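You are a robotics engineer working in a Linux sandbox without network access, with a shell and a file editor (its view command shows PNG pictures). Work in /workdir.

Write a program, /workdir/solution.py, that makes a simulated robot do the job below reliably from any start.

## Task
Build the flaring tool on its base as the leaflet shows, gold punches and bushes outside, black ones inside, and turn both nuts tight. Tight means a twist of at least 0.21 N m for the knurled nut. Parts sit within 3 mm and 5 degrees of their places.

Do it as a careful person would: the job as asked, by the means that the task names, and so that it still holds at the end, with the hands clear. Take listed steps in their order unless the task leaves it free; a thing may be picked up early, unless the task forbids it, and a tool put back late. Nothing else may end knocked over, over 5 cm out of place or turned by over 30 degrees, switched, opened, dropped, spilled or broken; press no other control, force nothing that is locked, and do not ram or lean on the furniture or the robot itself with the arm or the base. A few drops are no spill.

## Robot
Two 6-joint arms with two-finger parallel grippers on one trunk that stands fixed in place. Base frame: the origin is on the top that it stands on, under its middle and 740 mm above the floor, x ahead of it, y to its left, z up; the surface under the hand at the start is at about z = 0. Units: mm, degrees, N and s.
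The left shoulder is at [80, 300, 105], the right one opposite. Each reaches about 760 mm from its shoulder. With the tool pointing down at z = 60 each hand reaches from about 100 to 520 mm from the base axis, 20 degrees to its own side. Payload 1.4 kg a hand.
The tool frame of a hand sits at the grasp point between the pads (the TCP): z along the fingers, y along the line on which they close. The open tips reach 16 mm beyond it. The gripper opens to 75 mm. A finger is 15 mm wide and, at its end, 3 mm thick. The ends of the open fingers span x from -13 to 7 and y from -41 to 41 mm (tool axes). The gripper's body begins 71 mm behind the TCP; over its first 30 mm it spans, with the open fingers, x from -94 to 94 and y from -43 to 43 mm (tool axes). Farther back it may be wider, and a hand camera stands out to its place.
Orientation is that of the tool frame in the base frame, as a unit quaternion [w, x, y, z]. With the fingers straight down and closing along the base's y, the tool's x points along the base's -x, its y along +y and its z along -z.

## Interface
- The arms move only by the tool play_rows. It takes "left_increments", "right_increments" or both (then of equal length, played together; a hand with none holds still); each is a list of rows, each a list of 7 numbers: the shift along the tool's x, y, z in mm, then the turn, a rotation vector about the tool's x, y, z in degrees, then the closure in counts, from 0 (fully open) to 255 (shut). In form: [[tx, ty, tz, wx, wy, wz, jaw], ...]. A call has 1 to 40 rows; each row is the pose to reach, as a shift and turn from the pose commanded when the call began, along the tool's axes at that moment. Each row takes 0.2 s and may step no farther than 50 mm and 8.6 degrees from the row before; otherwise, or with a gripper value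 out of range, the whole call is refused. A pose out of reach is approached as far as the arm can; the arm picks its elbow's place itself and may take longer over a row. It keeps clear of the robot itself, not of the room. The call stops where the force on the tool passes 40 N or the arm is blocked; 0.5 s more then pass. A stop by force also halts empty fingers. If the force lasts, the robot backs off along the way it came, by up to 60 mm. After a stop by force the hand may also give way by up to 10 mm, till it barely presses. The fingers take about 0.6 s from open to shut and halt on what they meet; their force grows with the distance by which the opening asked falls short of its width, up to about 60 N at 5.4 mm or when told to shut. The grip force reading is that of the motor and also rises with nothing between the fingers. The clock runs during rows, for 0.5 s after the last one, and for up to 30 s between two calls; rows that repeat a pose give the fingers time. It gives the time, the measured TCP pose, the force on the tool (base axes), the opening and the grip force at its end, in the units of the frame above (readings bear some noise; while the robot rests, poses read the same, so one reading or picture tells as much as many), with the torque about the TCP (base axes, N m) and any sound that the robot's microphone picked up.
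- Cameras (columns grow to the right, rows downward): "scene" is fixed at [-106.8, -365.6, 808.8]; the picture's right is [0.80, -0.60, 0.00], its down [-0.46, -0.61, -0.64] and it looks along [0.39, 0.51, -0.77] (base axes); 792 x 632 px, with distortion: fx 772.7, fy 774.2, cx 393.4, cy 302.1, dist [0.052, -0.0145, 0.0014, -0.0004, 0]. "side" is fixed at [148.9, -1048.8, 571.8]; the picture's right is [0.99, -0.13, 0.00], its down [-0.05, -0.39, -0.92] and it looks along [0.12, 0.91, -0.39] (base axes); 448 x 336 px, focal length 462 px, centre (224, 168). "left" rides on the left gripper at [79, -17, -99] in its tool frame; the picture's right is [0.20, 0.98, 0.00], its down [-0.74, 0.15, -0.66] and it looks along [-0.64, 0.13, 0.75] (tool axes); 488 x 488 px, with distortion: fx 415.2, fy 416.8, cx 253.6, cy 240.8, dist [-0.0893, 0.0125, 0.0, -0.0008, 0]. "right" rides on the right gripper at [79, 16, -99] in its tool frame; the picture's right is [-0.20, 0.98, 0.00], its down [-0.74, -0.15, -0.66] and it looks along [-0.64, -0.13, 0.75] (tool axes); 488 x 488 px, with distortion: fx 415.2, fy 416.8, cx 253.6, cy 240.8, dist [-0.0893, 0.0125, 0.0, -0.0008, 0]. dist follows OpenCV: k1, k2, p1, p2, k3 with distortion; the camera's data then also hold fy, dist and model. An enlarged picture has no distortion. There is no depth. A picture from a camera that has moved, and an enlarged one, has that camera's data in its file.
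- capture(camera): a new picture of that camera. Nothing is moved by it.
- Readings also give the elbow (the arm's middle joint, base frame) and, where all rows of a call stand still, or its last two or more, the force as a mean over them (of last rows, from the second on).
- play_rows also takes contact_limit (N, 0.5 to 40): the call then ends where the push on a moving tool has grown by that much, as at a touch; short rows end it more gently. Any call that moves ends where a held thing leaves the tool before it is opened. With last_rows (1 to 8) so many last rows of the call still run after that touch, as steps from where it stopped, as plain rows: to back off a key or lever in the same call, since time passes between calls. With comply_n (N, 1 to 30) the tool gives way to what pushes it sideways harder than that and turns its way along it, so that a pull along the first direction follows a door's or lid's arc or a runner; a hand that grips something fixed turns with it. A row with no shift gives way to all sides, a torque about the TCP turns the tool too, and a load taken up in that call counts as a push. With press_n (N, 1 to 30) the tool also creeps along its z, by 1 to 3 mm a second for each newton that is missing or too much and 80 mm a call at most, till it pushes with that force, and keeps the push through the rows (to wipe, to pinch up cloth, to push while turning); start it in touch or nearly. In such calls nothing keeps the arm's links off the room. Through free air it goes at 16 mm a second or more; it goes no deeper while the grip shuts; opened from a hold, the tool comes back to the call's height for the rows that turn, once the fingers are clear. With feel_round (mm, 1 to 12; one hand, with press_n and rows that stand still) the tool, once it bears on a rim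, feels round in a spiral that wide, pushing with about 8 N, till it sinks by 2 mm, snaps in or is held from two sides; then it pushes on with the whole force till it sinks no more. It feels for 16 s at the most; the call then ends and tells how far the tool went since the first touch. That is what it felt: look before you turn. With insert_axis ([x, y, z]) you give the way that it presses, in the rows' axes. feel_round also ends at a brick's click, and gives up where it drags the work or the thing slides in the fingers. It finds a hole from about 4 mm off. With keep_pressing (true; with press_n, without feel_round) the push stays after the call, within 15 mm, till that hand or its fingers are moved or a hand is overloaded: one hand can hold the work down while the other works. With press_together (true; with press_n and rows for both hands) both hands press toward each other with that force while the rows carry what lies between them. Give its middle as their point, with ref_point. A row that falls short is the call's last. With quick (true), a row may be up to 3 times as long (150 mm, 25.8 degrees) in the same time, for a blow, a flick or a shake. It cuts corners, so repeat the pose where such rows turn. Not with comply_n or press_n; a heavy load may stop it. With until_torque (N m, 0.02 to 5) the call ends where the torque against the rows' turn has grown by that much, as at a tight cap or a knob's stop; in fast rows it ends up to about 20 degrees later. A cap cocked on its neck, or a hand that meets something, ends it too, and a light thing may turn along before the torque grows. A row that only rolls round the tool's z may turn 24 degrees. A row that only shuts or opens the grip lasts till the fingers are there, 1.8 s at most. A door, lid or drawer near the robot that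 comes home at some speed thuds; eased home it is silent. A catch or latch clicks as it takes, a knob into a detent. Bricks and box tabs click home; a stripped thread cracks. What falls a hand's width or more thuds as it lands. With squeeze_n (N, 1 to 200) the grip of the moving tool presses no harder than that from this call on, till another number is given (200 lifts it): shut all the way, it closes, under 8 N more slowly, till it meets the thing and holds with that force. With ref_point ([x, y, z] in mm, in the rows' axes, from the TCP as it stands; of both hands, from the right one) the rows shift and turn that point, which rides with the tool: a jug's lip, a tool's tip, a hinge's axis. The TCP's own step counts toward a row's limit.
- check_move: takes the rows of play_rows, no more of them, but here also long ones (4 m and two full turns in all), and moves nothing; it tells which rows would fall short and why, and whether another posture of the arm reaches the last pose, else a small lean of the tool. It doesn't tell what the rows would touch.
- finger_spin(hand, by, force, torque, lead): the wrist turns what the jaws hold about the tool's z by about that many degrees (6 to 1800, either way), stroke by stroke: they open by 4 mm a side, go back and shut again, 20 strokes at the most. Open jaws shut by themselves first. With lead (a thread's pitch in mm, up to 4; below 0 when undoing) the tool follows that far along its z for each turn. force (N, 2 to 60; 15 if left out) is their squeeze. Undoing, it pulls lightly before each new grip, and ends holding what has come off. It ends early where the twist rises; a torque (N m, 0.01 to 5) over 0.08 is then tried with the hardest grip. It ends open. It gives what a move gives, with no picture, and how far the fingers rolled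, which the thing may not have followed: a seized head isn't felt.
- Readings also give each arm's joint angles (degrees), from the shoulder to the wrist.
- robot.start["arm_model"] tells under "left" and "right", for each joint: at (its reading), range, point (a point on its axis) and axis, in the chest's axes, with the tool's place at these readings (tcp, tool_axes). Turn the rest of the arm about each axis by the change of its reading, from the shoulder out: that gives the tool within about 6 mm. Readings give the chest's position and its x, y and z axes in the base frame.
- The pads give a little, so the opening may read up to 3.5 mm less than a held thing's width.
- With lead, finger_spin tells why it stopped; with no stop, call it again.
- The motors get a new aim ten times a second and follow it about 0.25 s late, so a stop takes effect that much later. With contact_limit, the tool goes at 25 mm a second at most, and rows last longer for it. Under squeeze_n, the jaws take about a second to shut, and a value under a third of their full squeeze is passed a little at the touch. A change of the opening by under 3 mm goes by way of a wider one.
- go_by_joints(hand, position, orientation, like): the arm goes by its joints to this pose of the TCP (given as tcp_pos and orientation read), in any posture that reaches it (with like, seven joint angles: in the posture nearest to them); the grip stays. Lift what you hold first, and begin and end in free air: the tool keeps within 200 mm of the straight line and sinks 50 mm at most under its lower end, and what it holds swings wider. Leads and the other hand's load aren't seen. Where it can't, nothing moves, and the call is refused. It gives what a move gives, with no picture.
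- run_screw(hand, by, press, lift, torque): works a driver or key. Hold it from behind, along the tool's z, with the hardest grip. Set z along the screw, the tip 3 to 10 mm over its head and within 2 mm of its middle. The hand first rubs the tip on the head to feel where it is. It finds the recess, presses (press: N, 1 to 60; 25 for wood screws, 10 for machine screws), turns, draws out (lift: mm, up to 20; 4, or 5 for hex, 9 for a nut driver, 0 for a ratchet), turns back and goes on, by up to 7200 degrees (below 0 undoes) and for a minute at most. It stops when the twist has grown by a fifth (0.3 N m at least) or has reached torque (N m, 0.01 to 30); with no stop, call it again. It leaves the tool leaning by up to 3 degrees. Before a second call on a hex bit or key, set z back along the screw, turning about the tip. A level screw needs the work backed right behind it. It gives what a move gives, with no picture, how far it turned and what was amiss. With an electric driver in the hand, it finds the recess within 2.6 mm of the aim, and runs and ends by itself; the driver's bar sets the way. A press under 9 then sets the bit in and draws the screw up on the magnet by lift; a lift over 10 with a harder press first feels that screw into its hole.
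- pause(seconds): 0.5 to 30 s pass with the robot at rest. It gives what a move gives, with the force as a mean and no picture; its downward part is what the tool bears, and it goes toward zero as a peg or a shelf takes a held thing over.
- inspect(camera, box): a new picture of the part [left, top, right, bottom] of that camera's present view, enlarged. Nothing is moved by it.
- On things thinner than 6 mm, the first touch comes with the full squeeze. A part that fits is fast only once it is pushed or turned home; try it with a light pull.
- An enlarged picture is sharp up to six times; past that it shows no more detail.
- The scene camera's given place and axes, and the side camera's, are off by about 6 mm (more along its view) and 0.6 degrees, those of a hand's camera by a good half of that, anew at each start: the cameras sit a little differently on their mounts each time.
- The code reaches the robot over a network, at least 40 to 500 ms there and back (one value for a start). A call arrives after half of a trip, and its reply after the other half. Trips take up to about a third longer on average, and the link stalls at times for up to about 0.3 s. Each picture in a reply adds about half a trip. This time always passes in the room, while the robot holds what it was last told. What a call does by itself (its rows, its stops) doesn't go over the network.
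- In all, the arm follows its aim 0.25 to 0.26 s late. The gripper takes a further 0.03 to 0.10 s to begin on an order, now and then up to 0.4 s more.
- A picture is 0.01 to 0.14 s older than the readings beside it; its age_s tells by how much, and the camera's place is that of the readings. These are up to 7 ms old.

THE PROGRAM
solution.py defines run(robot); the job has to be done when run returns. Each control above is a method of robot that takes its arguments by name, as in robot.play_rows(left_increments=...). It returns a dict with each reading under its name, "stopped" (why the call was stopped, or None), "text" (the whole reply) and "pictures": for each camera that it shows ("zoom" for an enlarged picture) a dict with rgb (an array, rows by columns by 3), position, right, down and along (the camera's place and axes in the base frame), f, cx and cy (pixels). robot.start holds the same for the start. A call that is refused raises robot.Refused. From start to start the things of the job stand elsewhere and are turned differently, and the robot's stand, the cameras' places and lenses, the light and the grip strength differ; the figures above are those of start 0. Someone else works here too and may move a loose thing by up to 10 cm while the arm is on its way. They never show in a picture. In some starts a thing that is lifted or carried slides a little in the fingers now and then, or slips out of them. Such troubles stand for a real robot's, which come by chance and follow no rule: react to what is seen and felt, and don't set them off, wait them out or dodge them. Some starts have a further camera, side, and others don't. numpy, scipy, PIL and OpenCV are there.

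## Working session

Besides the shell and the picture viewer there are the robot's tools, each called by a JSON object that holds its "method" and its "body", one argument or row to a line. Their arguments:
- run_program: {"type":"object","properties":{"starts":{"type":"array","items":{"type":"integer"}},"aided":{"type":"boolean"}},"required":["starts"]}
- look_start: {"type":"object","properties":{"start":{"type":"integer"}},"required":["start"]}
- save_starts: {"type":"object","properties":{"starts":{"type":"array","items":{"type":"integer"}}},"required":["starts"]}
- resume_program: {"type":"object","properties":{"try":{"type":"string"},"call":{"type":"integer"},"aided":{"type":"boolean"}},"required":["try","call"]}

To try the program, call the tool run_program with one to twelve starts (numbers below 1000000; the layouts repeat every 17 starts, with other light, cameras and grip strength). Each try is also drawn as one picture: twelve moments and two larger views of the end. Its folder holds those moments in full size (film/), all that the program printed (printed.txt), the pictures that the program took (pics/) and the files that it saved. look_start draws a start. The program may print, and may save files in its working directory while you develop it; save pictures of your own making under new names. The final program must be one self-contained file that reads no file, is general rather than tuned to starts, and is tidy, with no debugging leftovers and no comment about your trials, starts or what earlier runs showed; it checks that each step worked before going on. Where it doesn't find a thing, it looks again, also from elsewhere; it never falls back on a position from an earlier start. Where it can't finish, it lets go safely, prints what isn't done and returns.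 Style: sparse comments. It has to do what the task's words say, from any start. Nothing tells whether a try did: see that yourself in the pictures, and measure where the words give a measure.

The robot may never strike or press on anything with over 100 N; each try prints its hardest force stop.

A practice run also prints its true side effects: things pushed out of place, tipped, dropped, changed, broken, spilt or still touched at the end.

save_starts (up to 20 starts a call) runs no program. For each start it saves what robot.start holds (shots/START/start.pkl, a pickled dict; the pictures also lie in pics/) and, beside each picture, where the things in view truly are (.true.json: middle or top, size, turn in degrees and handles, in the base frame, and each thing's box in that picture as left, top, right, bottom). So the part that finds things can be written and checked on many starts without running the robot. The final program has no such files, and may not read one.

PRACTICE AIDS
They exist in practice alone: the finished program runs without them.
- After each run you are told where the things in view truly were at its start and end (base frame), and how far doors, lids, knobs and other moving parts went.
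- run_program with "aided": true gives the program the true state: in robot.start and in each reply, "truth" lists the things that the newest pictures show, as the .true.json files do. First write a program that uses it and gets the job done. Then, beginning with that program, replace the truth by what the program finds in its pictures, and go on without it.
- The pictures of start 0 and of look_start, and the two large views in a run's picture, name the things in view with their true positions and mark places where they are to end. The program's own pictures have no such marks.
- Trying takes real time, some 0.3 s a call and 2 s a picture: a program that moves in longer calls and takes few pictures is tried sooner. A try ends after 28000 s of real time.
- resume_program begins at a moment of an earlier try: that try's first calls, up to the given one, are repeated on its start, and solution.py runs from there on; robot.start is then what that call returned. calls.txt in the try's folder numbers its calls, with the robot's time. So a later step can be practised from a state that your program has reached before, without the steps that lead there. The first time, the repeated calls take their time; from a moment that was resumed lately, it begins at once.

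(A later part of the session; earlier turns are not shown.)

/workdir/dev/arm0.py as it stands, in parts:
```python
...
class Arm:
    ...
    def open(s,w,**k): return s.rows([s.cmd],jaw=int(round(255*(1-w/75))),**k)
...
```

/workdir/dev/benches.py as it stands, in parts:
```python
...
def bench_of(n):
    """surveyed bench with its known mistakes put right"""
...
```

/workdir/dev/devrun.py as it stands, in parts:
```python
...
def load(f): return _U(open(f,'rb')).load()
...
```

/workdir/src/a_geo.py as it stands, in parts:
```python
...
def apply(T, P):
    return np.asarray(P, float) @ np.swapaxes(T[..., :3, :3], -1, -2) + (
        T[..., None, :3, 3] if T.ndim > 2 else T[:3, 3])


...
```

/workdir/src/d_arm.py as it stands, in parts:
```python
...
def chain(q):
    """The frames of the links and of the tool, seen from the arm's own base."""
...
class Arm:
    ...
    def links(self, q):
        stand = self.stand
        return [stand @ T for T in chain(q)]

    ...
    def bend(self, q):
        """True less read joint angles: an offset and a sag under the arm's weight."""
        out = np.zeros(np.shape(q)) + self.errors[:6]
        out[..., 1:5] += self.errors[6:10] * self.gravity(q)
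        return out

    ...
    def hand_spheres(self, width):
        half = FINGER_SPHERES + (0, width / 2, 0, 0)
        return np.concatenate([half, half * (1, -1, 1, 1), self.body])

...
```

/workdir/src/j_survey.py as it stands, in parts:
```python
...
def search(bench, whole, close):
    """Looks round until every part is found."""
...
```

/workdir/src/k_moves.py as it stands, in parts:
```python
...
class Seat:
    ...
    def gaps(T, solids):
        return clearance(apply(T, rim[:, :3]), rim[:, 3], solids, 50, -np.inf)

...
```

```bash
cd /workdir; cat src/a_geo.py; cat dev/devrun.py; cat dev/benches.py; cat dev/t_plan.py; cat dev/t_go.py; cat tools/stats.py; cat tools/par.sh; cat tools/build.py; nproc
```

```text
import copy
import functools
import itertools

import cv2
import numpy as np
from numpy.linalg import inv, norm
from scipy.spatial.transform import Rotation


# ---------------------------------------------------------------- geometry (mm, degrees)

def shift(x=0.0, y=0.0, z=0.0):
    x, y, z = np.broadcast_arrays(x, y, z)
    T = np.tile(np.eye(4), x.shape + (1, 1))
    T[..., 0, 3], T[..., 1, 3], T[..., 2, 3] = x, y, z
    return T


def turn(axis, angle):
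    a = np.radians(angle)
    i, j = (axis + 1) % 3, (axis + 2) % 3
    T = np.tile(np.eye(4), np.shape(a) + (1, 1))
    T[..., i, i] = T[..., j, j] = np.cos(a)
    T[..., j, i], T[..., i, j] = np.sin(a), -np.sin(a)
    return T


def frame(R, p):
    T = np.eye(4)
    T[:3, :3], T[:3, 3] = R, p
    return T


def flat(x, y, z, yaw):
    return shift(x, y, z) @ turn(2, yaw)


def from_twist(v):
    return frame(Rotation.from_rotvec(v[3:], degrees=True).as_matrix(), v[:3])


def twist(T):
    return np.concatenate([T[..., :3, 3], Rotation.from_matrix(T[..., :3, :3]).as_rotvec(degrees=True)], -1)


def apply(T, P):
    return np.asarray(P, float) @ np.swapaxes(T[..., :3, :3], -1, -2) + (
        T[..., None, :3, 3] if T.ndim > 2 else T[:3, 3])


def unit(v):
    return v / np.maximum(norm(v, axis=-1, keepdims=True), 1e-12)


def heading(v):
    return np.degrees(np.arctan2(v[..., 1], v[..., 0]))


def angle(a, b):
    return np.degrees(np.arccos(np.clip((unit(a) * unit(b)).sum(-1), -1, 1)))


def grid(*axes):
    return np.array(list(itertools.product(*axes)), float).T


def along(a, b):
    """A frame midway between two points whose z runs from the first to the second."""
    z = unit(b - a)
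    x = unit(np.cross(z, np.eye(3)[np.argmin(abs(z))]))
    return frame(np.stack([x, np.cross(z, x), z], 1), (a + b) / 2)


UP = np.array([0.0, 0.0, 1.0])
DOWN = turn(1, 180)


class Solid:
    """A box, or a cylinder about its z axis."""

    def __init__(self, T, half, rounded=False):
        self.T, self.half, self.rounded = T, np.array(half, float), rounded
        self.extent = abs(T[:3, :3]) @ self.half

    def moved(self, T):
        return Solid(T @ self.T, self.half, self.rounded)

    def local(self, P):
        return (P - self.T[:3, 3]) @ self.T[:3, :3]

    def distance(self, P):
        L = self.local(P)
        d = abs(L) - self.half
        if self.rounded:
            d = np.stack([np.hypot(L[..., 0], L[..., 1]) - self.half[0], d[..., 2]], -1)
        return norm(np.maximum(d, 0), axis=-1) + np.minimum(d.max(-1), 0)

    def blocks(self, P, eye, shrink=0.0):
        o = self.local(P)
        d = self.local(eye) - o
        d = np.where(abs(d) < 1e-9, 1e-9, d)
        half = self.half - shrink
        a, b = (-half - o) / d, (half - o) / d
        near, far = np.minimum(a, b).max(-1), np.maximum(a, b).min(-1)
        if self.rounded:
            dd = (d[..., :2] ** 2).sum(-1)
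            mid = -(o[..., :2] * d[..., :2]).sum(-1) / dd
            w = np.sqrt(np.maximum(mid ** 2 - ((o[..., :2] ** 2).sum(-1) - half[0] ** 2) / dd, 0))
            near, far = np.maximum(near, mid - w), np.minimum(far, mid + w)
        return np.maximum(near, 0) < np.minimum(far, 1)

    def corners(self):
        if self.rounded:
            a, z = grid(np.arange(16) * np.pi / 8, (-1, 1))
            return apply(self.T, np.stack([np.cos(a), np.sin(a), z], 1) * self.half)
        return apply(self.T, grid((-1, 1), (-1, 1), (-1, 1)).T * self.half)


def box(lo, hi):
    lo, hi = np.array(lo, float), np.array(hi, float)
    return Solid(shift(*(lo + hi) / 2), (hi - lo) / 2)


def rod(a, b, r):
    a, b = np.array(a, float), np.array(b, float)
    return Solid(along(a, b), (r, r, norm(b - a) / 2), True)


def clearance(P, radii, solids, cap=12.0, floor=0.0):
    """Least gap between each set of spheres P[i] and the solids or the table."""
    gap = np.minimum((P[..., 2] - radii - floor).min(-1), cap)
    reach = radii.max() + cap
    lo, hi = P.min(1) - reach, P.max(1) + reach
    for s in solids:
        c = s.T[:3, 3]
        rows = np.flatnonzero(((c + s.extent > lo) & (c - s.extent < hi)).all(1) & (gap > -1))
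        if len(rows):
            i, j = np.nonzero(P[rows, :, 2] < c[2] + s.extent[2] + radii + cap)
            np.minimum.at(gap, rows[i], s.distance(P[rows[i], j]) - radii[j])
    return gap
"""dev only: logging of fits and moves, truth seeding"""
import sys,os,time,traceback; sys.path[:0]=['/workdir/dev','/workdir/src']
from truth import *
import c_vision
from draw import draw
np.set_printoptions(linewidth=200,suppress=True,precision=1)
LOG=open('log.txt','a'); T0=time.time(); N=[0]; ROBOT=[None]
def log(*a): print('%4d %4d'%(time.time()-T0,ROBOT[0].t if ROBOT[0] else 0),*a,file=LOG,flush=True)
CAP=[4500]
class Spy:
    def __init__(s,r): s.r=r; s.start=r.start; s.Refused=r.Refused; s.t=0; s.n=int(os.environ.get('N0',0)); ROBOT[0]=s; s.views=[]
    def __getattr__(s,k):
        f=getattr(s.r,k)
        def g(**kw):
            if time.time()-T0>CAP[0]: raise TimeoutError('dev cap')
            o=f(**kw); s.n+=1; s.t=o.get('time_s',s.t)
            if o.get('stopped'): log('   STOP',k,s.n,o['stopped'])
            if k=='finger_spin' or 'sound' in o.get('text','').lower() or any(w in o.get('text','') for w in('click','thud','crack','slid','left the','out of reach','short')): log('   TEXT',s.n,' | '.join(l for l in o['text'].split('\n') if not l.startswith(('left_','right_','chest','time_s')))[:400],o.get('left_joint angles'),o.get('right_joint angles'))
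            return o
        return g
PEND=[]
def flush_pics():
    views=[]
    for f in PEND:
        if not any(f.view.rgb is v.rgb for v in views): views.append(f.view)
    for v in views:
        os.makedirs('fits',exist_ok=True); n=getattr(v,'number',0)
        cv2.imwrite('fits/%04d.jpg'%n,draw(v,PEND,1.5 if v.size[0]<600 else 1,mask=False),[1,85])
        d={k:x for k,x in vars(v).items() if k not in('tone','fields','shades','arm','rgb','mask')}
        with open('fits/%04d.pkl'%n,'wb') as o: _P(o).dump((d,cv2.imencode('.png',v.rgb)[1],[f.args for f in PEND if f.view.rgb is v.rgb]))
    PEND.clear()
def load_fits(f):
    d,png,args=load(f); v=c_vision.View.__new__(c_vision.View); vars(v).update(d); v.rgb=cv2.imdecode(png,1)
    v.tone=cv2.GaussianBlur(16*np.sqrt(v.rgb.astype(np.float32)+8),(0,0),0.7); v.mask=cv2.imdecode(args[0][0],0); return v,[a[1:] for a in args]
_init=c_vision.Fit.__init__; _vinit=c_vision.View.__init__
def vinit(s,*a,**k):
    flush_pics(); _vinit(s,*a,**k); s.number=ROBOT[0].n if ROBOT[0] else 0
def init(s,view,things,*a,**k):
    if not QUIET[0]: s.args=(cv2.imencode('.png',view.mask)[1],[Thing(t.shape,t.T) for t in things],a,k)
    _init(s,view,things,*a,**k)
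    if not QUIET[0]:
        if PEND and PEND[-1].view.rgb is not view.rgb: flush_pics()
        PEND.append(s)
        log('   fit#%d %-13s sup %.2f sc %.2f n %d'%(getattr(view,'number',0),getattr(things[0].shape,'name','tips'),s.support,s.score,s.count),s.x,np.sqrt(np.diag(s.covariance))[:3].round(2))
QUIET=[False]
c_vision.Fit.__init__=init; c_vision.View.__init__=vinit
def start_number(): return int(os.getcwd().split('start')[-1].split('_')[0])
import builtins; builtins.log=log
def seed(bench):
    from b_shapes import BOARD,BASE,RACK,Thing,BOARD_STOCK
    L=layout(start_number()); B=board_pose(L)
    bench.board=Thing(BOARD,B); bench.base=Thing(BASE,base_pose(L)); bench.things=[bench.board,bench.base]
    bench.things+=[Thing(sh,B@shift(x,y,z),bench.board) for sh,x,y,z in BOARD_STOCK]
    for t in L:
        sh=NAMES[t['name']]
        if sh in (DOWEL,DIE_PLATE,PUNCH_PLATE,BACKING_PLATE): bench.things.append(Thing(sh,flat(*t['centre'],t['yaw'])@shift(z=-sh.hi[2]/2)))
        if sh is BACKING_PLATE:
            for s in (-1,1):
                T=flat(*t['centre'][:2],0,t['yaw'])@shift(y=90*s)
                if T[0,3]<t['centre'][0]: bench.things.append(Thing(RACK,T@turn(2,90)))
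    bench.walls=[box((600,-400,0),(900,500,300)),box((-300,max(B[1,3]+340,500),0),(900,1200,900))]
import b_shapes
SHAPES={s.name:s for s in list(vars(b_shapes).values())+list(b_shapes.BUSH.values())+list(b_shapes.PUNCH.values()) if isinstance(s,b_shapes.Shape)}
class _P(pickle.Pickler):
    def persistent_id(s,o):
        if isinstance(o,b_shapes.Shape): return o.name
        if isinstance(o,Spy): return 'robot'
class _U(pickle.Unpickler):
    def persistent_load(s,k): return ROBOT[0] if k=='robot' else SHAPES[k]
def save(o,name=None):
    os.makedirs('state',exist_ok=True)
    with open(name or 'state/%d.pkl'%ROBOT[0].n,'wb') as f: _P(f).dump(o)
def load(f): return _U(open(f,'rb')).load()
RESUME=[None]
def checkpoint(bench): flush_pics(); save(bench); log('checkpoint',ROBOT[0].n)
def resumed(bench):
    if RESUME[0]:
        b=load(RESUME[0]); b.steps=getattr(b,'steps',bench.steps); return b
    return bench
builtins.checkpoint=checkpoint; builtins.resumed=resumed
import sys,os; sys.path[:0]=['/workdir/dev','/workdir/src']
os.makedirs('/tmp/w',exist_ok=True); os.chdir('/tmp/w')
from devrun import *
from k_moves import *
import builtins
def bench_of(n):
    """surveyed bench with its known mistakes put right"""
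    b=load(f'/workdir/benches/{n if n!=15 else 3}.pkl'); lay=layout(n)
    if not hasattr(b,'leaflet'): b.leaflet=[t for t in b.things if t.shape is LEAFLET][0]
    b.rng,b.setbacks=np.random.default_rng(0),0
    def put(shape,old,T):
        t=min((t for t in b.things if t.shape is shape),key=lambda t:norm(t.centre[:2]-old)); t.T=T
    if n==6: put(DOWEL,(472,-15),shift(459,462,0))
    if n==9: put(DOWEL,(286,510),shift(306,546,0))
    if n==13: put(BACKING_PLATE,(492,-143),flat(562,-484,22,-100))
    if n==15:
        b.relocate(b.base,base_pose(lay)); b.relocate(b.board,board_pose(lay))
        for sh in PLATES:
            t=[x for x in lay if NAMES[x['name']] is sh][0]; put(sh,(0,0),flat(*t['centre'],t['yaw'])@shift(z=-sh.hi[2]/2))
        put(RACK,(0,0),flat(431,-185,0,6))
        for sh in (DOWEL,*PUNCH.values()):
            for t,x in zip([t for t in b.things if t.shape is sh],[x for x in lay if NAMES[x['name']] is sh]):
                t.T=shift(*x['centre'])@(turn(2,x['yaw']-90)@turn(1,83) if sh is not DOWEL else np.eye(4))@shift(z=-20)
        b.leaflet.T=shift(-5,30,0)@b.leaflet.T; b.screens=[s.moved(shift(-5,30,0)) for s in b.screens]
    return b
from benches import *
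def lean_of(stop):
    G=inv(stop.tool)@stop.part; return round(float(angle(G[:3,2],-UP)*np.sign(G[0,2])))
def pos(T): return '(%d,%d,%d)'%(T[0,3],T[1,3],heading(T[:2,0]))
THR=float(os.environ.get('THR',45))
def sim(b,out,parts=True):
    t0=time.time()
    for _ in range(8):
        if awkwardness(b,b.base.T)<THR: break
        p=plan_drag(b)
        if not p: break
        stop,pull,ways,blockers=p
        if blockers:
            c,s,T=plan_aside(b,blockers[0],avoid=[Thing(BASE,w).solids()[0] for w in ways[::3]])
            out.append('clear %s %.0f'%(blockers[0].shape.name,c))
            if not s: break
            blockers[0].T=T; continue
        a=awkwardness(b,b.base.T); old=b.base.T; b.relocate(b.base,ways[-1])
        out.append('drag %s lean %d %s>%s %.0f>%.0f'%(stop.arm.name[0],lean_of(stop),pos(old),pos(b.base.T),a,awkwardness(b,b.base.T)))
    out.append('awk %.0f t%.0f'%(awkwardness(b,b.base.T),time.time()-t0))
    for x in (-80,80):
        a,y,sp=plan_strokes(b,apply(b.base.T,(x,0,0))); out.append('%s%d'%(a and a.name[0],sp))
    if not parts: return
    for step in assembly_steps():
        for _ in range(14):
            seats=[s for s in step if not s.thing]
            if not seats: break
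            t0=time.time(); thing,stop,goal=plan_step(b,seats)
            nm=''.join(w[:2] for w in thing.shape.name.split())
            if isinstance(goal,Seat):
                G=(inv(stop.tool)@stop.part)[None]; s2=seat_site(b,stop.arm,thing,G,goal).best(0,0.5)
                if not s2: print(out,stop.arm.name,lean_of(stop),stop.cost,goal.shape.name,thing.shape.name)
                out.append('%s:%s%d/%.0f/%.0f%s'%(nm,stop.arm.name[0].upper(),lean_of(stop),stop.cost,s2.cost,'' if time.time()-t0<8 else ' t%.0f'%(time.time()-t0)))
                goal.thing=thing; thing.on=b.base; thing.T=b.base.T@goal.T
            else:
                out.append('[%s:%s%d/%.0f %s>%s t%.0f]'%(nm,stop.arm.name[0].upper(),lean_of(stop),stop.cost,pos(thing.T),pos(goal),time.time()-t0)); thing.T=goal; thing.on=None; thing.staged+=1
        else: out.append('LOOP')
if __name__=='__main__':
    parts=sys.argv[1]=='all'
    for n in map(int,sys.argv[2:]):
        b=bench_of(n); out=[]
        for a in b.arms: a.failures=[]
        for a in b.arms: a.read=a.rest.copy()
        try: sim(b,out,parts)
        except Trouble as e: out.append('FAIL %s'%e)
        print(n,' '.join(out),flush=True)
import os; os.makedirs('/tmp/w',exist_ok=True); os.chdir('/tmp/w')
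from benches import *
from mock import Mock
import m_main
from m_main import *
n=int(sys.argv[2]); b=bench_of(n); r=Mock(n); b.robot=r
for a in b.arms: a.robot=r; a.take(r.start); a.lose_track()
t0=time.time()
for a in b.arms: b.park(a)
st=assembly_steps()
thing,stop,goal=plan_step(b,st[0])
go_above(b,stop); a=stop.arm
print(n,'miss',twist(inv(shift(z=stop.rise)@stop.tool)@a.pose), r.calls, r.r['time_s'])
trim=np.zeros(6); a.creep(shift(z=np.array([40,30,20.]))@stop.tool,trim,contact_limit=16); print(n,trim)
leave(b); print(n,'ok',time.time()-t0,r.calls,r.r['time_s'])
import sys,re,collections
for d in sys.argv[1:]:
    L=open(d+'/log.txt').read().split('\n'); cur=None; out=[]; sb=collections.Counter(); stops=[]
    for l in L:
        m=re.match(r'\s*(\d+)\s+(\d+) == (.*?) (left|right) ',l)
        if m: cur=[m.group(3),m.group(4)[0],0,'seat' in l,int(m.group(1))]; out.append(cur)
        if ' place ' in l and cur: cur[2]+=1
        if 'SETBACK' in l: sb[l.split('SETBACK ')[1][:60]]+=1
        if 'passed its limit' in l or 'blocked' in l: stops.append(re.sub(r'\s+',' ',l)[:110])
    print(d,'t',L[-2].split()[:2],' '.join('%s%s%s'%(o[0].replace('black ','b').replace('gold ','g').replace(' plate','P'),'' if o[3] else '>','' if o[2]<2 else '(x%d)'%o[2]) for o in out))
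    for k,v in sb.items(): print('     ',v,k)
    for s in stops[:6]: print('     ',s)
#!/bin/bash
# par.sh script mode ids... : runs on 2 cores
export OMP_NUM_THREADS=1 OPENBLAS_NUM_THREADS=1; s=$1; m=$2; shift 2; cd /workdir/dev
printf '%s\n' "$@" | xargs -P2 -I{} python3 $s $m {} 2>&1 | sort -n -s -k1,1
"""build.py OUT : joins src/ into one file without the dev lines"""
import glob,re,sys,ast
HEAD='''"""Builds the flaring tool with two arms.

The parts are found by laying their edge models on the pictures. Each arm is first calibrated against the base
and the parts block. Every part is then picked, measured in the fingers, fitted under the hand's camera and
checked in its place; at the end the nuts are turned down in turns until they stop.
"""
'''
out=[HEAD]
for f in sorted(glob.glob('/workdir/src/[a-m]_*.py')):
    lines=[l for l in open(f).read().split('\n') if not re.match(r'from \w+ import \*|\s*(\w+ and )?(log|checkpoint)\(|\s*bench.steps = steps;',l)]
    out.append('\n'.join(lines).strip('\n')+'\n\n')
s='\n'.join(out).rstrip('\n')+'\n'
tree=ast.parse(s)
assert not re.search(r'(?<![.\w])(log|checkpoint|resumed|open)\(',s)
open(sys.argv[1],'w').write(s)
print(len(s.split('\n')),'lines; long:',[i+1 for i,l in enumerate(s.split('\n')) if len(l)>125])
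names=[n.name for n in ast.walk(tree) if isinstance(n,(ast.FunctionDef,ast.ClassDef))]+[t.id for n in tree.body if isinstance(n,ast.Assign) for x in n.targets for t in ast.walk(x) if isinstance(t,ast.Name)]
print('unused:',[n for n in names if len(re.findall(r'\b%s\b'%n,s))<2 and n not in('run',)])
top=[n.name for n in tree.body if isinstance(n,(ast.FunctionDef,ast.ClassDef))]+[t.id for n in tree.body if isinstance(n,ast.Assign) for x in n.targets for t in ast.walk(x) if isinstance(t,ast.Name)]
print('twice:',sorted({n for n in top if top.count(n)>1}))
2
```

```bash
cd /workdir; for d in runs/03[23]_start*; do python3 - "$d" <<'E'
import sys,re
d=sys.argv[1]; seq=[]; cur=[]
for l in open(d+'/log.txt'):
    m=re.search(r'stroke \[\s*([-\d.]+)\s+([-\d.]+)\s+([-\d.]+)\s*\] (-?\d+)',l)
    if m: cur.append((float(m[3]),int(m[4])))
    if ' nuts [' in l or 'SETBACK' in l:
        if cur: seq.append(cur)
        cur=[]
if cur: seq.append(cur)
print(d[5:])
for c in seq[:2]:
    tot=0; o=[]
    for z,t in c: o.append('%.1f'%(z+tot*1.5/360)); tot+=t
    print('    ',' '.join(o[:13]),'| last',c[-1][0],'turned',tot)
E
done
```

```text
032_start59
     111.1 111.1 111.3 111.7 111.5 111.5 111.4 111.6 111.7 | last 103.7 turned 2101
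     113.0 113.1 113.2 113.1 113.3 113.5 113.5 113.3 113.4 113.5 113.2 | last 103.5 turned 2328
032_start60
032_start61
     111.7 111.9 111.7 111.9 111.9 112.0 112.3 112.3 112.2 | last 104.2 turned 2152
     110.5 110.6 111.0 111.0 110.8 111.0 111.0 110.8 111.0 | last 103.0 turned 2152
032_start62
     111.2 111.3 111.0 111.2 111.1 110.9 110.8 111.2 111.4 | last 103.6 turned 2028
     112.2 112.4 112.5 112.7 112.3 112.6 112.7 112.7 112.6 112.5 112.6 | last 103.3 turned 2244
032_start63
     110.9 111.3 111.2 111.4 111.1 111.4 111.5 111.6 | last 104.6 turned 1915
     110.2 110.3 110.2 110.5 110.4 110.3 110.6 110.6 110.6 | last 102.6 turned 2080
032_start64
     112.2 112.2 112.0 112.2 112.0 112.1 112.1 112.3 112.2 | last 104.1 turned 2198
     110.3 110.8 110.5 110.6 110.5 110.6 110.5 110.6 110.8 | last 102.8 turned 2147
032_start65
     110.3 110.3 110.5 110.4 110.4 110.4 110.4 110.3 | last 103.3 turned 1754
     109.9 110.1 110.4 110.5 110.5 110.3 110.3 110.3 110.4 | last 102.4 turned 2090
032_start66
     110.8 111.3 111.2 111.5 111.5 111.3 111.3 111.7 | last 104.7 turned 1916
     111.5 112.0 112.2 112.0 112.0 111.9 112.1 111.9 112.3 112.3 112.0 | last 102.6 turned 2271
033_start67
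     110.5 110.7 110.5 110.4 110.5 110.7 110.6 110.6 | last 103.6 turned 1843
     110.8 110.6 110.9 110.9 110.7 110.9 110.8 110.6 111.1 | last 103.1 turned 2151
033_start70
     110.1 110.7 110.5 110.3 110.6 110.8 110.8 111.0 | last 104.0 turned 1915
     110.0 110.4 110.5 110.2 110.4 110.4 110.4 110.4 110.4 | last 102.4 turned 2078
033_start71
033_start72
     113.6 113.7 113.6 113.7 113.7 113.5 113.7 113.5 113.8 113.9 113.7 | last 103.5 turned 2574
     111.7 111.4 111.4 111.4 111.7 111.7 111.8 111.7 111.3 | last 107.2 turned 989
033_start74
     110.5 110.9 110.9 110.9 110.9 111.1 110.8 111.2 | last 104.2 turned 1912
     110.3 110.6 110.5 110.5 110.8 110.8 110.9 110.7 110.8 | last 102.8 turned 2152
033_start75
033_start77
     110.4 110.4 110.3 110.4 110.6 110.4 110.5 110.5 | last 103.5 turned 1823
     110.5 111.1 111.1 111.4 111.2 111.1 111.1 111.3 111.2 111.3 | last 102.3 turned 2305
033_start81
     113.3 113.1 113.1 113.2 113.2 113.3 113.4 113.3 113.4 113.3 | last 104.1 turned 2447
     111.6 111.9 111.5 111.6 111.5 111.9 112.0 111.9 111.9 | last 107.2 turned 1134
```

```bash
cd /workdir/dev; cat > /tmp/t1.py <<'E'
import sys; sys.path[:0]=['/workdir/dev']
from benches import *
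b=bench_of(7); a=b.arms[0]
for q in ([38.7,5.4,134.3,73.7,-1.5,37.7],[38.7,5.4,134.3,73.7,-1.5,-37.7],a.rest):
    q=np.array(q,float); qq=q+a.bend(q)
    print([a.gaps(qq[None],[],w).round(1) for w in (10,24,75)], a.gaps(qq[None],FIXTURES,12), a.links(qq)[-1][:3,3])
E
python3 /tmp/t1.py; cat t_self.py; grep -n "out of reach" /workdir/runs/03[23]*/log.txt | cut -c1-420
```

```text
[array([8.7]), array([3.1]), array([-15.9])] [8.3] [119.6 383.8  31.2]
[array([5.2]), array([-0.2]), array([-15.5])] [4.4] [150.8 339.9  31.4]
[array([12.]), array([12.]), array([12.])] [12.] [187.3 408.9 189.4]
from benches import *
from m_main import *
b=load('/workdir/runs/031_start58/state/984.pkl'); a=b.arms[0]
def six(j): return np.array([j[0],j[1],j[3],j[4],j[5]-90,j[6]])
print(unchain(chain(a.read)[-1]), a.reply['left_joint angles'])
for j,side in (([-38.7,-2.1,0,138.1,70.2,89.7,-35.4],0),([87.8, -53.9, 0.0, 139.6, 61.8, 113.1, -24.2],0),([-49.4, -35.2, 0.0, 131.3, 69.3, 92.2, -1.2],1),([0.2,-21.9,0,132.7,69.7,90,0.2],0)):
    a=b.arms[side]
    for sg in (1,-1):
      read=six(j); read[4]*=sg
      for q in (read,read+a.bend(read))[:2 if j[0]==-38.7 else 1]:
        L=chain(q); 
        for w in (75,12):
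            S=a.hand_spheres(w); own=apply(inv(L[1])@L[5],S[:,:3]); o=own.copy(); own[...,2]-=own[...,2].clip(-60,UPPER_ARM); d=norm(own,axis=1)-S[:,3]; k=d.argmin()
            P=apply(L[5],S[:,:3]); r=np.hypot(P[:,0],P[:,1])-S[:,3]; i=np.where(P[:,2]<10,r,999).argmin()
            print(q,w,round(d[k],1),S[k],o[k],'| base',round(r[i],1),S[i],P[i])
/workdir/runs/032_start60/log.txt:658:1684 1451    TEXT 843 right hand out of reach, approached as far as the arm can: row 3 (row 3: the arm would meet the robot's body; short by 6.0 mm and 0.0 degrees) | right joints allow a turn about the tool's z of: [20.0, 0.0] [-40.8, -36.0, 0.0, 114.8, 77.2, 92.2, 2.1] [81.8, 56.6, 0.0, 43.6, 42.4, 112.0, 26.9]
/workdir/runs/032_start60/log.txt:666:1749 1506    TEXT 876 right hand out of reach, approached as far as the arm can: row 3 (row 3: the arm would meet the robot's body; short by 7.0 mm and 0.0 degrees) | right joints allow a turn about the tool's z of: [20.0, -10.0] [-44.0, -36.0, 0.0, 110.0, 81.2, 91.9, 1.9] [81.9, 56.6, 0.0, 43.7, 42.1, 112.6, 26.9]
/workdir/runs/032_start60/log.txt:674:1813 1558    TEXT 910 right hand out of reach, approached as far as the arm can: row 3 (row 3: the arm would meet the robot's body; short by 8.0 mm and 0.0 degrees) | right joints allow a turn about the tool's z of: [20.0, -10.0] [-43.7, -36.1, 0.0, 110.2, 81.0, 92.0, 2.0] [82.0, 56.3, 0.0, 44.2, 41.7, 112.5, 27.1]
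/workdir/runs/032_start60/log.txt:682:1872 1610    TEXT 943 right hand out of reach, approached as far as the arm can: row 3 (row 3: the arm would meet the robot's body; short by 8.0 mm and 0.0 degrees) | right joints allow a turn about the tool's z of: [20.0, -10.0] [-43.2, -35.8, 0.0, 109.9, 81.3, 92.0, 2.2] [81.9, 56.6, 0.0, 43.6, 41.9, 112.5, 26.9]
/workdir/runs/032_start60/log.txt:690:1936 1663    TEXT 976 right hand out of reach, approached as far as the arm can: row 3 (row 3: the arm would meet the robot's body; short by 4.0 mm and 0.0 degrees) | right joints allow a turn about the tool's z of: [20.0, -10.0] [-44.0, -35.8, 0.0, 110.2, 80.9, 91.7, 1.6] [82.0, 55.7, 0.0, 45.3, 41.2, 112.6, 27.1]
/workdir/runs/032_start60/log.txt:698:1999 1717    TEXT 1010 right hand out of reach, approached as far as the arm can: row 4 (row 4: the arm would meet the robot's body; short by 7.0 mm and 0.0 degrees) | right joints allow a turn about the tool's z of: [20.0, -10.0] [-43.9, -35.5, 0.0, 109.7, 81.1, 91.8, 1.6] [82.0, 56.5, 0.0, 43.8, 41.9, 112.6, 26.9]
/workdir/runs/032_start60/log.txt:706:2065 1771    TEXT 1043 right hand out of reach, approached as far as the arm can: row 3 (row 3: the arm would meet the robot's body; short by 7.0 mm and 0.0 degrees) | right joints allow a turn about the tool's z of: [20.0, -10.0] [-44.3, -35.5, 0.0, 109.9, 81.0, 91.3, 1.1] [81.9, 56.5, 0.0, 43.8, 41.8, 112.5, 27.0]
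/workdir/runs/032_start60/log.txt:737:2221 1901    TEXT 1118 right hand out of reach, approached as far as the arm can: row 6 (row 6: the arm would meet the robot's body; short by 3.0 mm and 0.0 degrees) | right joints allow a turn about the tool's z of: [0.0, -20.0] [-41.3, -35.3, 0.0, 114.8, 77.2, 91.3, 0.3] [80.0, 58.7, 0.0, 43.9, 41.2, 103.8, 19.0]
/workdir/runs/032_start63/log.txt:222: 325  249    TEXT 115 right hand out of reach, approached as far as the arm can: row 1 (row 1: the arm can't take that pose from this posture; short by 0.0 mm and 4.0 degrees) | right joints allow a turn about the tool's z of: [120.0, -120.0] [-41.7, -34.6, 0.0, 114.0, 76.1, 91.6, -1.0] [50.3, 1.9, 0.0, 116.1, 34.4, 90.4, 1.9]
/workdir/runs/033_start75/log.txt:958:2357 2134    TEXT 1138 left hand out of reach, approached as far as the arm can: row 2 (row 2: the arm would meet the robot's body; short by 4.0 mm and 0.0 degrees) | left joints allow a turn about the tool's z of: [0.0, -10.0] [-38.7, 5.4, 0.0, 134.3, 73.7, 88.5, -37.7] [-39.8, -35.7, 0.0, 115.3, 72.0, 90.2, 2.4]
/workdir/runs/033_start75/log.txt:960:2359 2136    TEXT 1140 left hand out of reach, approached as far as the arm can: row 1 (row 1: the arm would meet the robot's body; short by 4.0 mm and 0.0 degrees) | left joints allow a turn about the tool's z of: [0.0, 0.0] [-38.7, 5.4, 0.0, 134.3, 73.7, 88.6, -37.7] [-39.8, -35.7, 0.0, 115.3, 72.0, 90.2, 2.4]
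/workdir/runs/033_start75/log.txt:961:2361 2137    TEXT 1141 left hand out of reach, approached as far as the arm can: row 1 (row 1: the arm would meet the robot's body; short by 5.0 mm and 0.0 degrees) | left joints allow a turn about the tool's z of: [0.0, 0.0] [-38.7, 5.4, 0.0, 134.3, 73.7, 88.6, -37.7] [-39.8, -35.7, 0.0, 115.3, 72.0, 90.2, 2.4]
/workdir/runs/033_start75/log.txt:965:2378 2148    TEXT 1144 left hand out of reach, approached as far as the arm can: row 1 (row 1: the arm would meet the robot's body; short by 4.0 mm and 0.0 degrees) | left joints allow a turn about the tool's z of: [0.0, 0.0] [-38.7, 5.4, 0.0, 134.3, 73.7, 88.5, -37.7] [-39.8, -35.7, 0.0, 115.3, 71.9, 90.2, 2.4]
```

```bash
cd /workdir; sed -n 940,975p runs/033_start75/log.txt | cut -c1-220; cat > /tmp/t1.py <<'E'
import sys; sys.path[:0]=['/workdir/dev']
from benches import *
import glob
fs=sorted(glob.glob('/workdir/runs/033_start75/state/*.pkl'),key=lambda f:int(f.split('/')[-1][:-4]))
f=[f for f in fs if int(f.split('/')[-1][:-4])<1138][-1]; print(f)
b=load(f); a=b.arms[0]; print(a.errors)
for q in ([38.7,5.4,134.3,73.7,-1.5,37.7],[38.7,5.4,134.3,73.7,-1.5,-37.7],[38.7,5.4,134.3,73.7,1.5,37.7],[38.7,5.4,134.3,73.7,1.5,-37.7]):
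    q=np.array(q,float); qq=q+a.bend(q)
    print(q,[a.gaps(qq[None],[],w).round(1) for w in (10,24,75)], a.gaps(qq[None],FIXTURES,12), a.links(qq)[-1][:3,3])
    for name,L in (('read',chain(q)),('used',chain(qq-a.errors[:6]))):
        S=a.hand_spheres(10); own=apply(inv(L[1])@L[5],S[:,:3]); o=own.copy(); own[...,2]-=own[...,2].clip(-60,UPPER_ARM); d=norm(own,axis=1)-S[:,3]; k=d.argmin()
        P=apply(L[5],S[:,:3]); r=np.hypot(P[:,0],P[:,1])-S[:,3]; i=np.where(P[:,2]<10,r,999).argmin()
        print('  ',name,round(d[k],1),S[k],o[k],'| base',round(r[i],1),S[i],P[i])
print(a.reply['left_joint angles'],a.read)
for t in b.things:
    if 'punch' in t.shape.name: print(t.shape.name,t.centre,t.T[:3,2])
E
python3 /tmp/t1.py
```

```text
2344 2117    fit#1127 gold punch    sup 0.23 sc 0.11 n 200 [13.1 -4.5  4.9  0.2 -2.6 -4.3] [1.  0.9 4.1]
2344 2117    fit#1127 gold punch    sup 0.11 sc 0.05 n 183 [10.3 -8.7  4.2  8.4  4.3 -7.6] [1.1 1.3 4.3]
2344 2117    fit#1127 gold punch    sup 0.20 sc 0.08 n 254 [-10.2  -0.    0.5  -3.4   7.1   5.9] [0.1 0.7 2.6]
2344 2117    fit#1127 gold punch    sup 0.23 sc 0.09 n 256 [-10.4   0.5   0.3  -1.7  12.7 -10.6] [0.1 0.6 2.3]
2344 2117    fit#1127 gold punch    sup 0.17 sc 0.07 n 236 [-12.1   2.   -2.4   3.5  -1.   -0.3] [0.3 1.  3.7]
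2344 2117    fit#1127 gold punch    sup 0.11 sc 0.05 n 210 [10.2 13.9  0.2  2.2  2.9 -3.8] [1.2 1.2 4.6]
2344 2117    fit#1127 gold punch    sup 0.15 sc 0.06 n 237 [-4.1  2.8 -0.7  4.4 -1.6  7.8] [0.5 0.9 3.9]
2344 2117    fit#1127 gold punch    sup 0.19 sc 0.08 n 243 [-2.2  0.7 -2.1 -4.9  7.4 -2.8] [0.5 0.8 3.4]
2344 2117    fit#1127 gold punch    sup 0.10 sc 0.05 n 246 [  9.   -5.4   2.8 -12.5  -7.9  -7.4] [1.3 1.6 5.6]
2344 2117    fit#1127 gold punch    sup 0.14 sc 0.06 n 183 [14.4 -4.3  4.3 -0.6 -7.9 -3.8] [1.1 1.4 4.7]
2344 2117    fit#1127 gold punch    sup 0.16 sc 0.06 n 251 [-10.4  -2.2   0.9  -7.5  -1.3   4.4] [0.3 0.9 3.4]
2344 2117    fit#1127 gold punch    sup 0.26 sc 0.11 n 249 [-11.2   0.6   3.5   6.1  -0.3  -1.6] [0.2 0.6 2.3]
2344 2117    fit#1127 gold punch    sup 0.13 sc 0.05 n 248 [ 8.2  9.  -0.2 11.3 -5.4  5.9] [1.1 1.3 5.5]
2344 2117    fit#1127 gold punch    sup 0.19 sc 0.07 n 242 [ -6.4  -3.2  -0.8  -2.3 -12.5  -0.1] [0.5 1.1 4.1]
2344 2117   colour gold punch [np.float64(0.89), np.float64(0.0)]
2348 2122    fit#1129 gold punch    sup 0.81 sc 0.35 n 289 [ 0.3 -0.6 -0.4  0.  -0.1 -0.3] [0.1 0.1 0.5]
2352 2129   at [ 3.1 -2.3 -0.6  0.8  0.6 -0.3]
2355 2133   grip 10.4
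2357 2134    TEXT 1138 left hand out of reach, approached as far as the arm can: row 2 (row 2: the arm would meet the robot's body; short by 4.0 mm and 0.0 degrees) | left joints allow a turn about the tool's z of: [0.0,
2357 2134 SETBACK the gold punch did not come up
2359 2136    TEXT 1140 left hand out of reach, approached as far as the arm can: row 1 (row 1: the arm would meet the robot's body; short by 4.0 mm and 0.0 degrees) | left joints allow a turn about the tool's z of: [0.0,
2361 2137    TEXT 1141 left hand out of reach, approached as far as the arm can: row 1 (row 1: the arm would meet the robot's body; short by 5.0 mm and 0.0 degrees) | left joints allow a turn about the tool's z of: [0.0,
2362 2137    fit#1142 gold punch    sup 0.42 sc 0.19 n 194 [ 2.9 -0.2  0.6  0.  -1.8 -0. ] [0.5 0.1 0.6]
2362 2137    fit#1142 gold punch    sup 0.82 sc 0.44 n 193 [  1.6  -0.1  -0.3   0.  -12.8  -0.1] [0.3 0.1 0.4]
2370 2137 SETBACK no free path for the left arm
2378 2148    TEXT 1144 left hand out of reach, approached as far as the arm can: row 1 (row 1: the arm would meet the robot's body; short by 4.0 mm and 0.0 degrees) | left joints allow a turn about the tool's z of: [0.0,
2381 2150    fit#1146 gold punch    sup 0.88 sc 0.53 n 193 [ 0.   0.1 -0.  -0.  -0.   0.1] [0.3 0.1 0.3]
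2388 2156    fit#1148 gold punch    sup 0.84 sc 0.51 n 195 [ 0.   0.   0.   0.1  0.1 -0.1] [0.3 0.1 0.4]
2397 2165    fit#1154 gold punch    sup 0.73 sc 0.33 n 97 [ 0.1  0.6  0.  -0.1 -0.   1. ] [0.2 0.1 0.7]
2428 2177    fit#1158 base          sup 0.79 sc 0.46 n 371 [ 1.4  1.1  0.2 -0.   0.   0.2] [0.4 0.3 1. ]
2428 2177    fit#1158 board         sup 0.84 sc 0.40 n 434 [-0.4 -0.5  0.3  0.  -0.   0.2] [0.4 0.5 1. ]
2428 2177 checkpoint 1179
2429 2177 == gold punch left [405.1 170.9   4.9] seat 3 [-0. -0. 11. -0. 70.  0.]
2437 2194    fit#1182 gold punch    sup 0.60 sc 0.30 n 248 [ 0.  -0.9 -0.4 -0.1 -0.  -0.2] [0.1 0.2 0.5]
2437 2194   colour gold punch [np.float64(0.91), np.float64(0.0)]
2439 2196    fit#1184 gold punch    sup 0.63 sc 0.31 n 344 [-0.   0.6 -0.5  0.1  0.   0.1] [0.1 0.1 0.4]
/workdir/runs/033_start75/state/1125.pkl
[-1.7  0.1  0.3 -3.   0.7  1.   0.  -0.   0.4  0.1 -0.5  1.9  2.  -0.1 -0.2 -0.1 -0.1 -0.6 -2.4  0.7 -0.3]
[ 38.7   5.4 134.3  73.7  -1.5  37.7] [array([8.9]), array([3.9]), array([-15.1])] [8.9] [118.6 383.1  29.3]
   read 65.5 [ 5.5 -7.9 15.6  0.4] [ 58.7  28.8 -68.7] | base 77.2 [ 5.5 -7.9 15.6  0.4] [ 38.2  67.5 -73.9]
   used 65.9 [  87.  -18. -107.   21.] [54.8 67.4 72.7] | base 78.3 [ 5.5 -7.9 15.6  0.4] [ 39.2  68.3 -75. ]
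[ 38.7   5.4 134.3  73.7  -1.5 -37.7] [array([6.1]), array([0.7]), array([-14.7])] [5.3] [150.  339.4  29.6]
   read 61.6 [ 5.5  7.9 15.6  0.4] [ 58.1 -19.3 -69.8] | base 73.5 [ 5.5  7.9 15.6  0.4] [ 67.8  29.6 -74.9]
   used 63.1 [ 5.5  7.9 15.6  0.4] [ 59.5 -19.3 -70.7] | base 74.7 [ 5.5  7.9 15.6  0.4] [ 68.7  30.3 -76.1]
[ 38.7   5.4 134.3  73.7   1.5  37.7] [array([5.5]), array([0.7]), array([-14.7])] [5.3] [123.3 375.7  28.2]
   read 61.6 [ 5.5 -7.9 15.6  0.4] [ 58.1  19.3 -69.8] | base 73.5 [ 5.5 -7.9 15.6  0.4] [ 43.7  59.7 -74.9]
   used 62.5 [  87.  -18. -107.   21.] [53.2 64.3 69.7] | base 74.7 [ 5.5 -7.9 15.6  0.4] [ 44.6  60.4 -76.1]
[ 38.7   5.4 134.3  73.7   1.5 -37.7] [array([9.9]), array([3.9]), array([-15.1])] [9.1] [155.8 332.9  30.9]
   read 65.5 [ 5.5  7.9 15.6  0.4] [ 58.7 -28.8 -68.7] | base 77.2 [ 5.5  7.9 15.6  0.4] [ 74.2  22.6 -73.9]
   used 66.9 [ 5.5  7.9 15.6  0.4] [ 60.1 -28.8 -69.6] | base 78.3 [ 5.5  7.9 15.6  0.4] [ 75.2  23.3 -75. ]
[-64.2, -9.6, 0.0, 119.7, 83.8, 81.3, 42.9] [ 64.3  -9.8 119.8  83.8   8.8 -42.8]
punch plate [234.5  47.8  77. ] [0. 0. 1.]
gold punch [265.9  57.9  74. ] [0. 0. 1.]
black punch [224.   44.5  74. ] [0. 0. 1.]
black punch [245.   51.2  74. ] [0. 0. 1.]
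gold punch [136.3 375.5   4.9] [-1.  -0.2  0.1]
```

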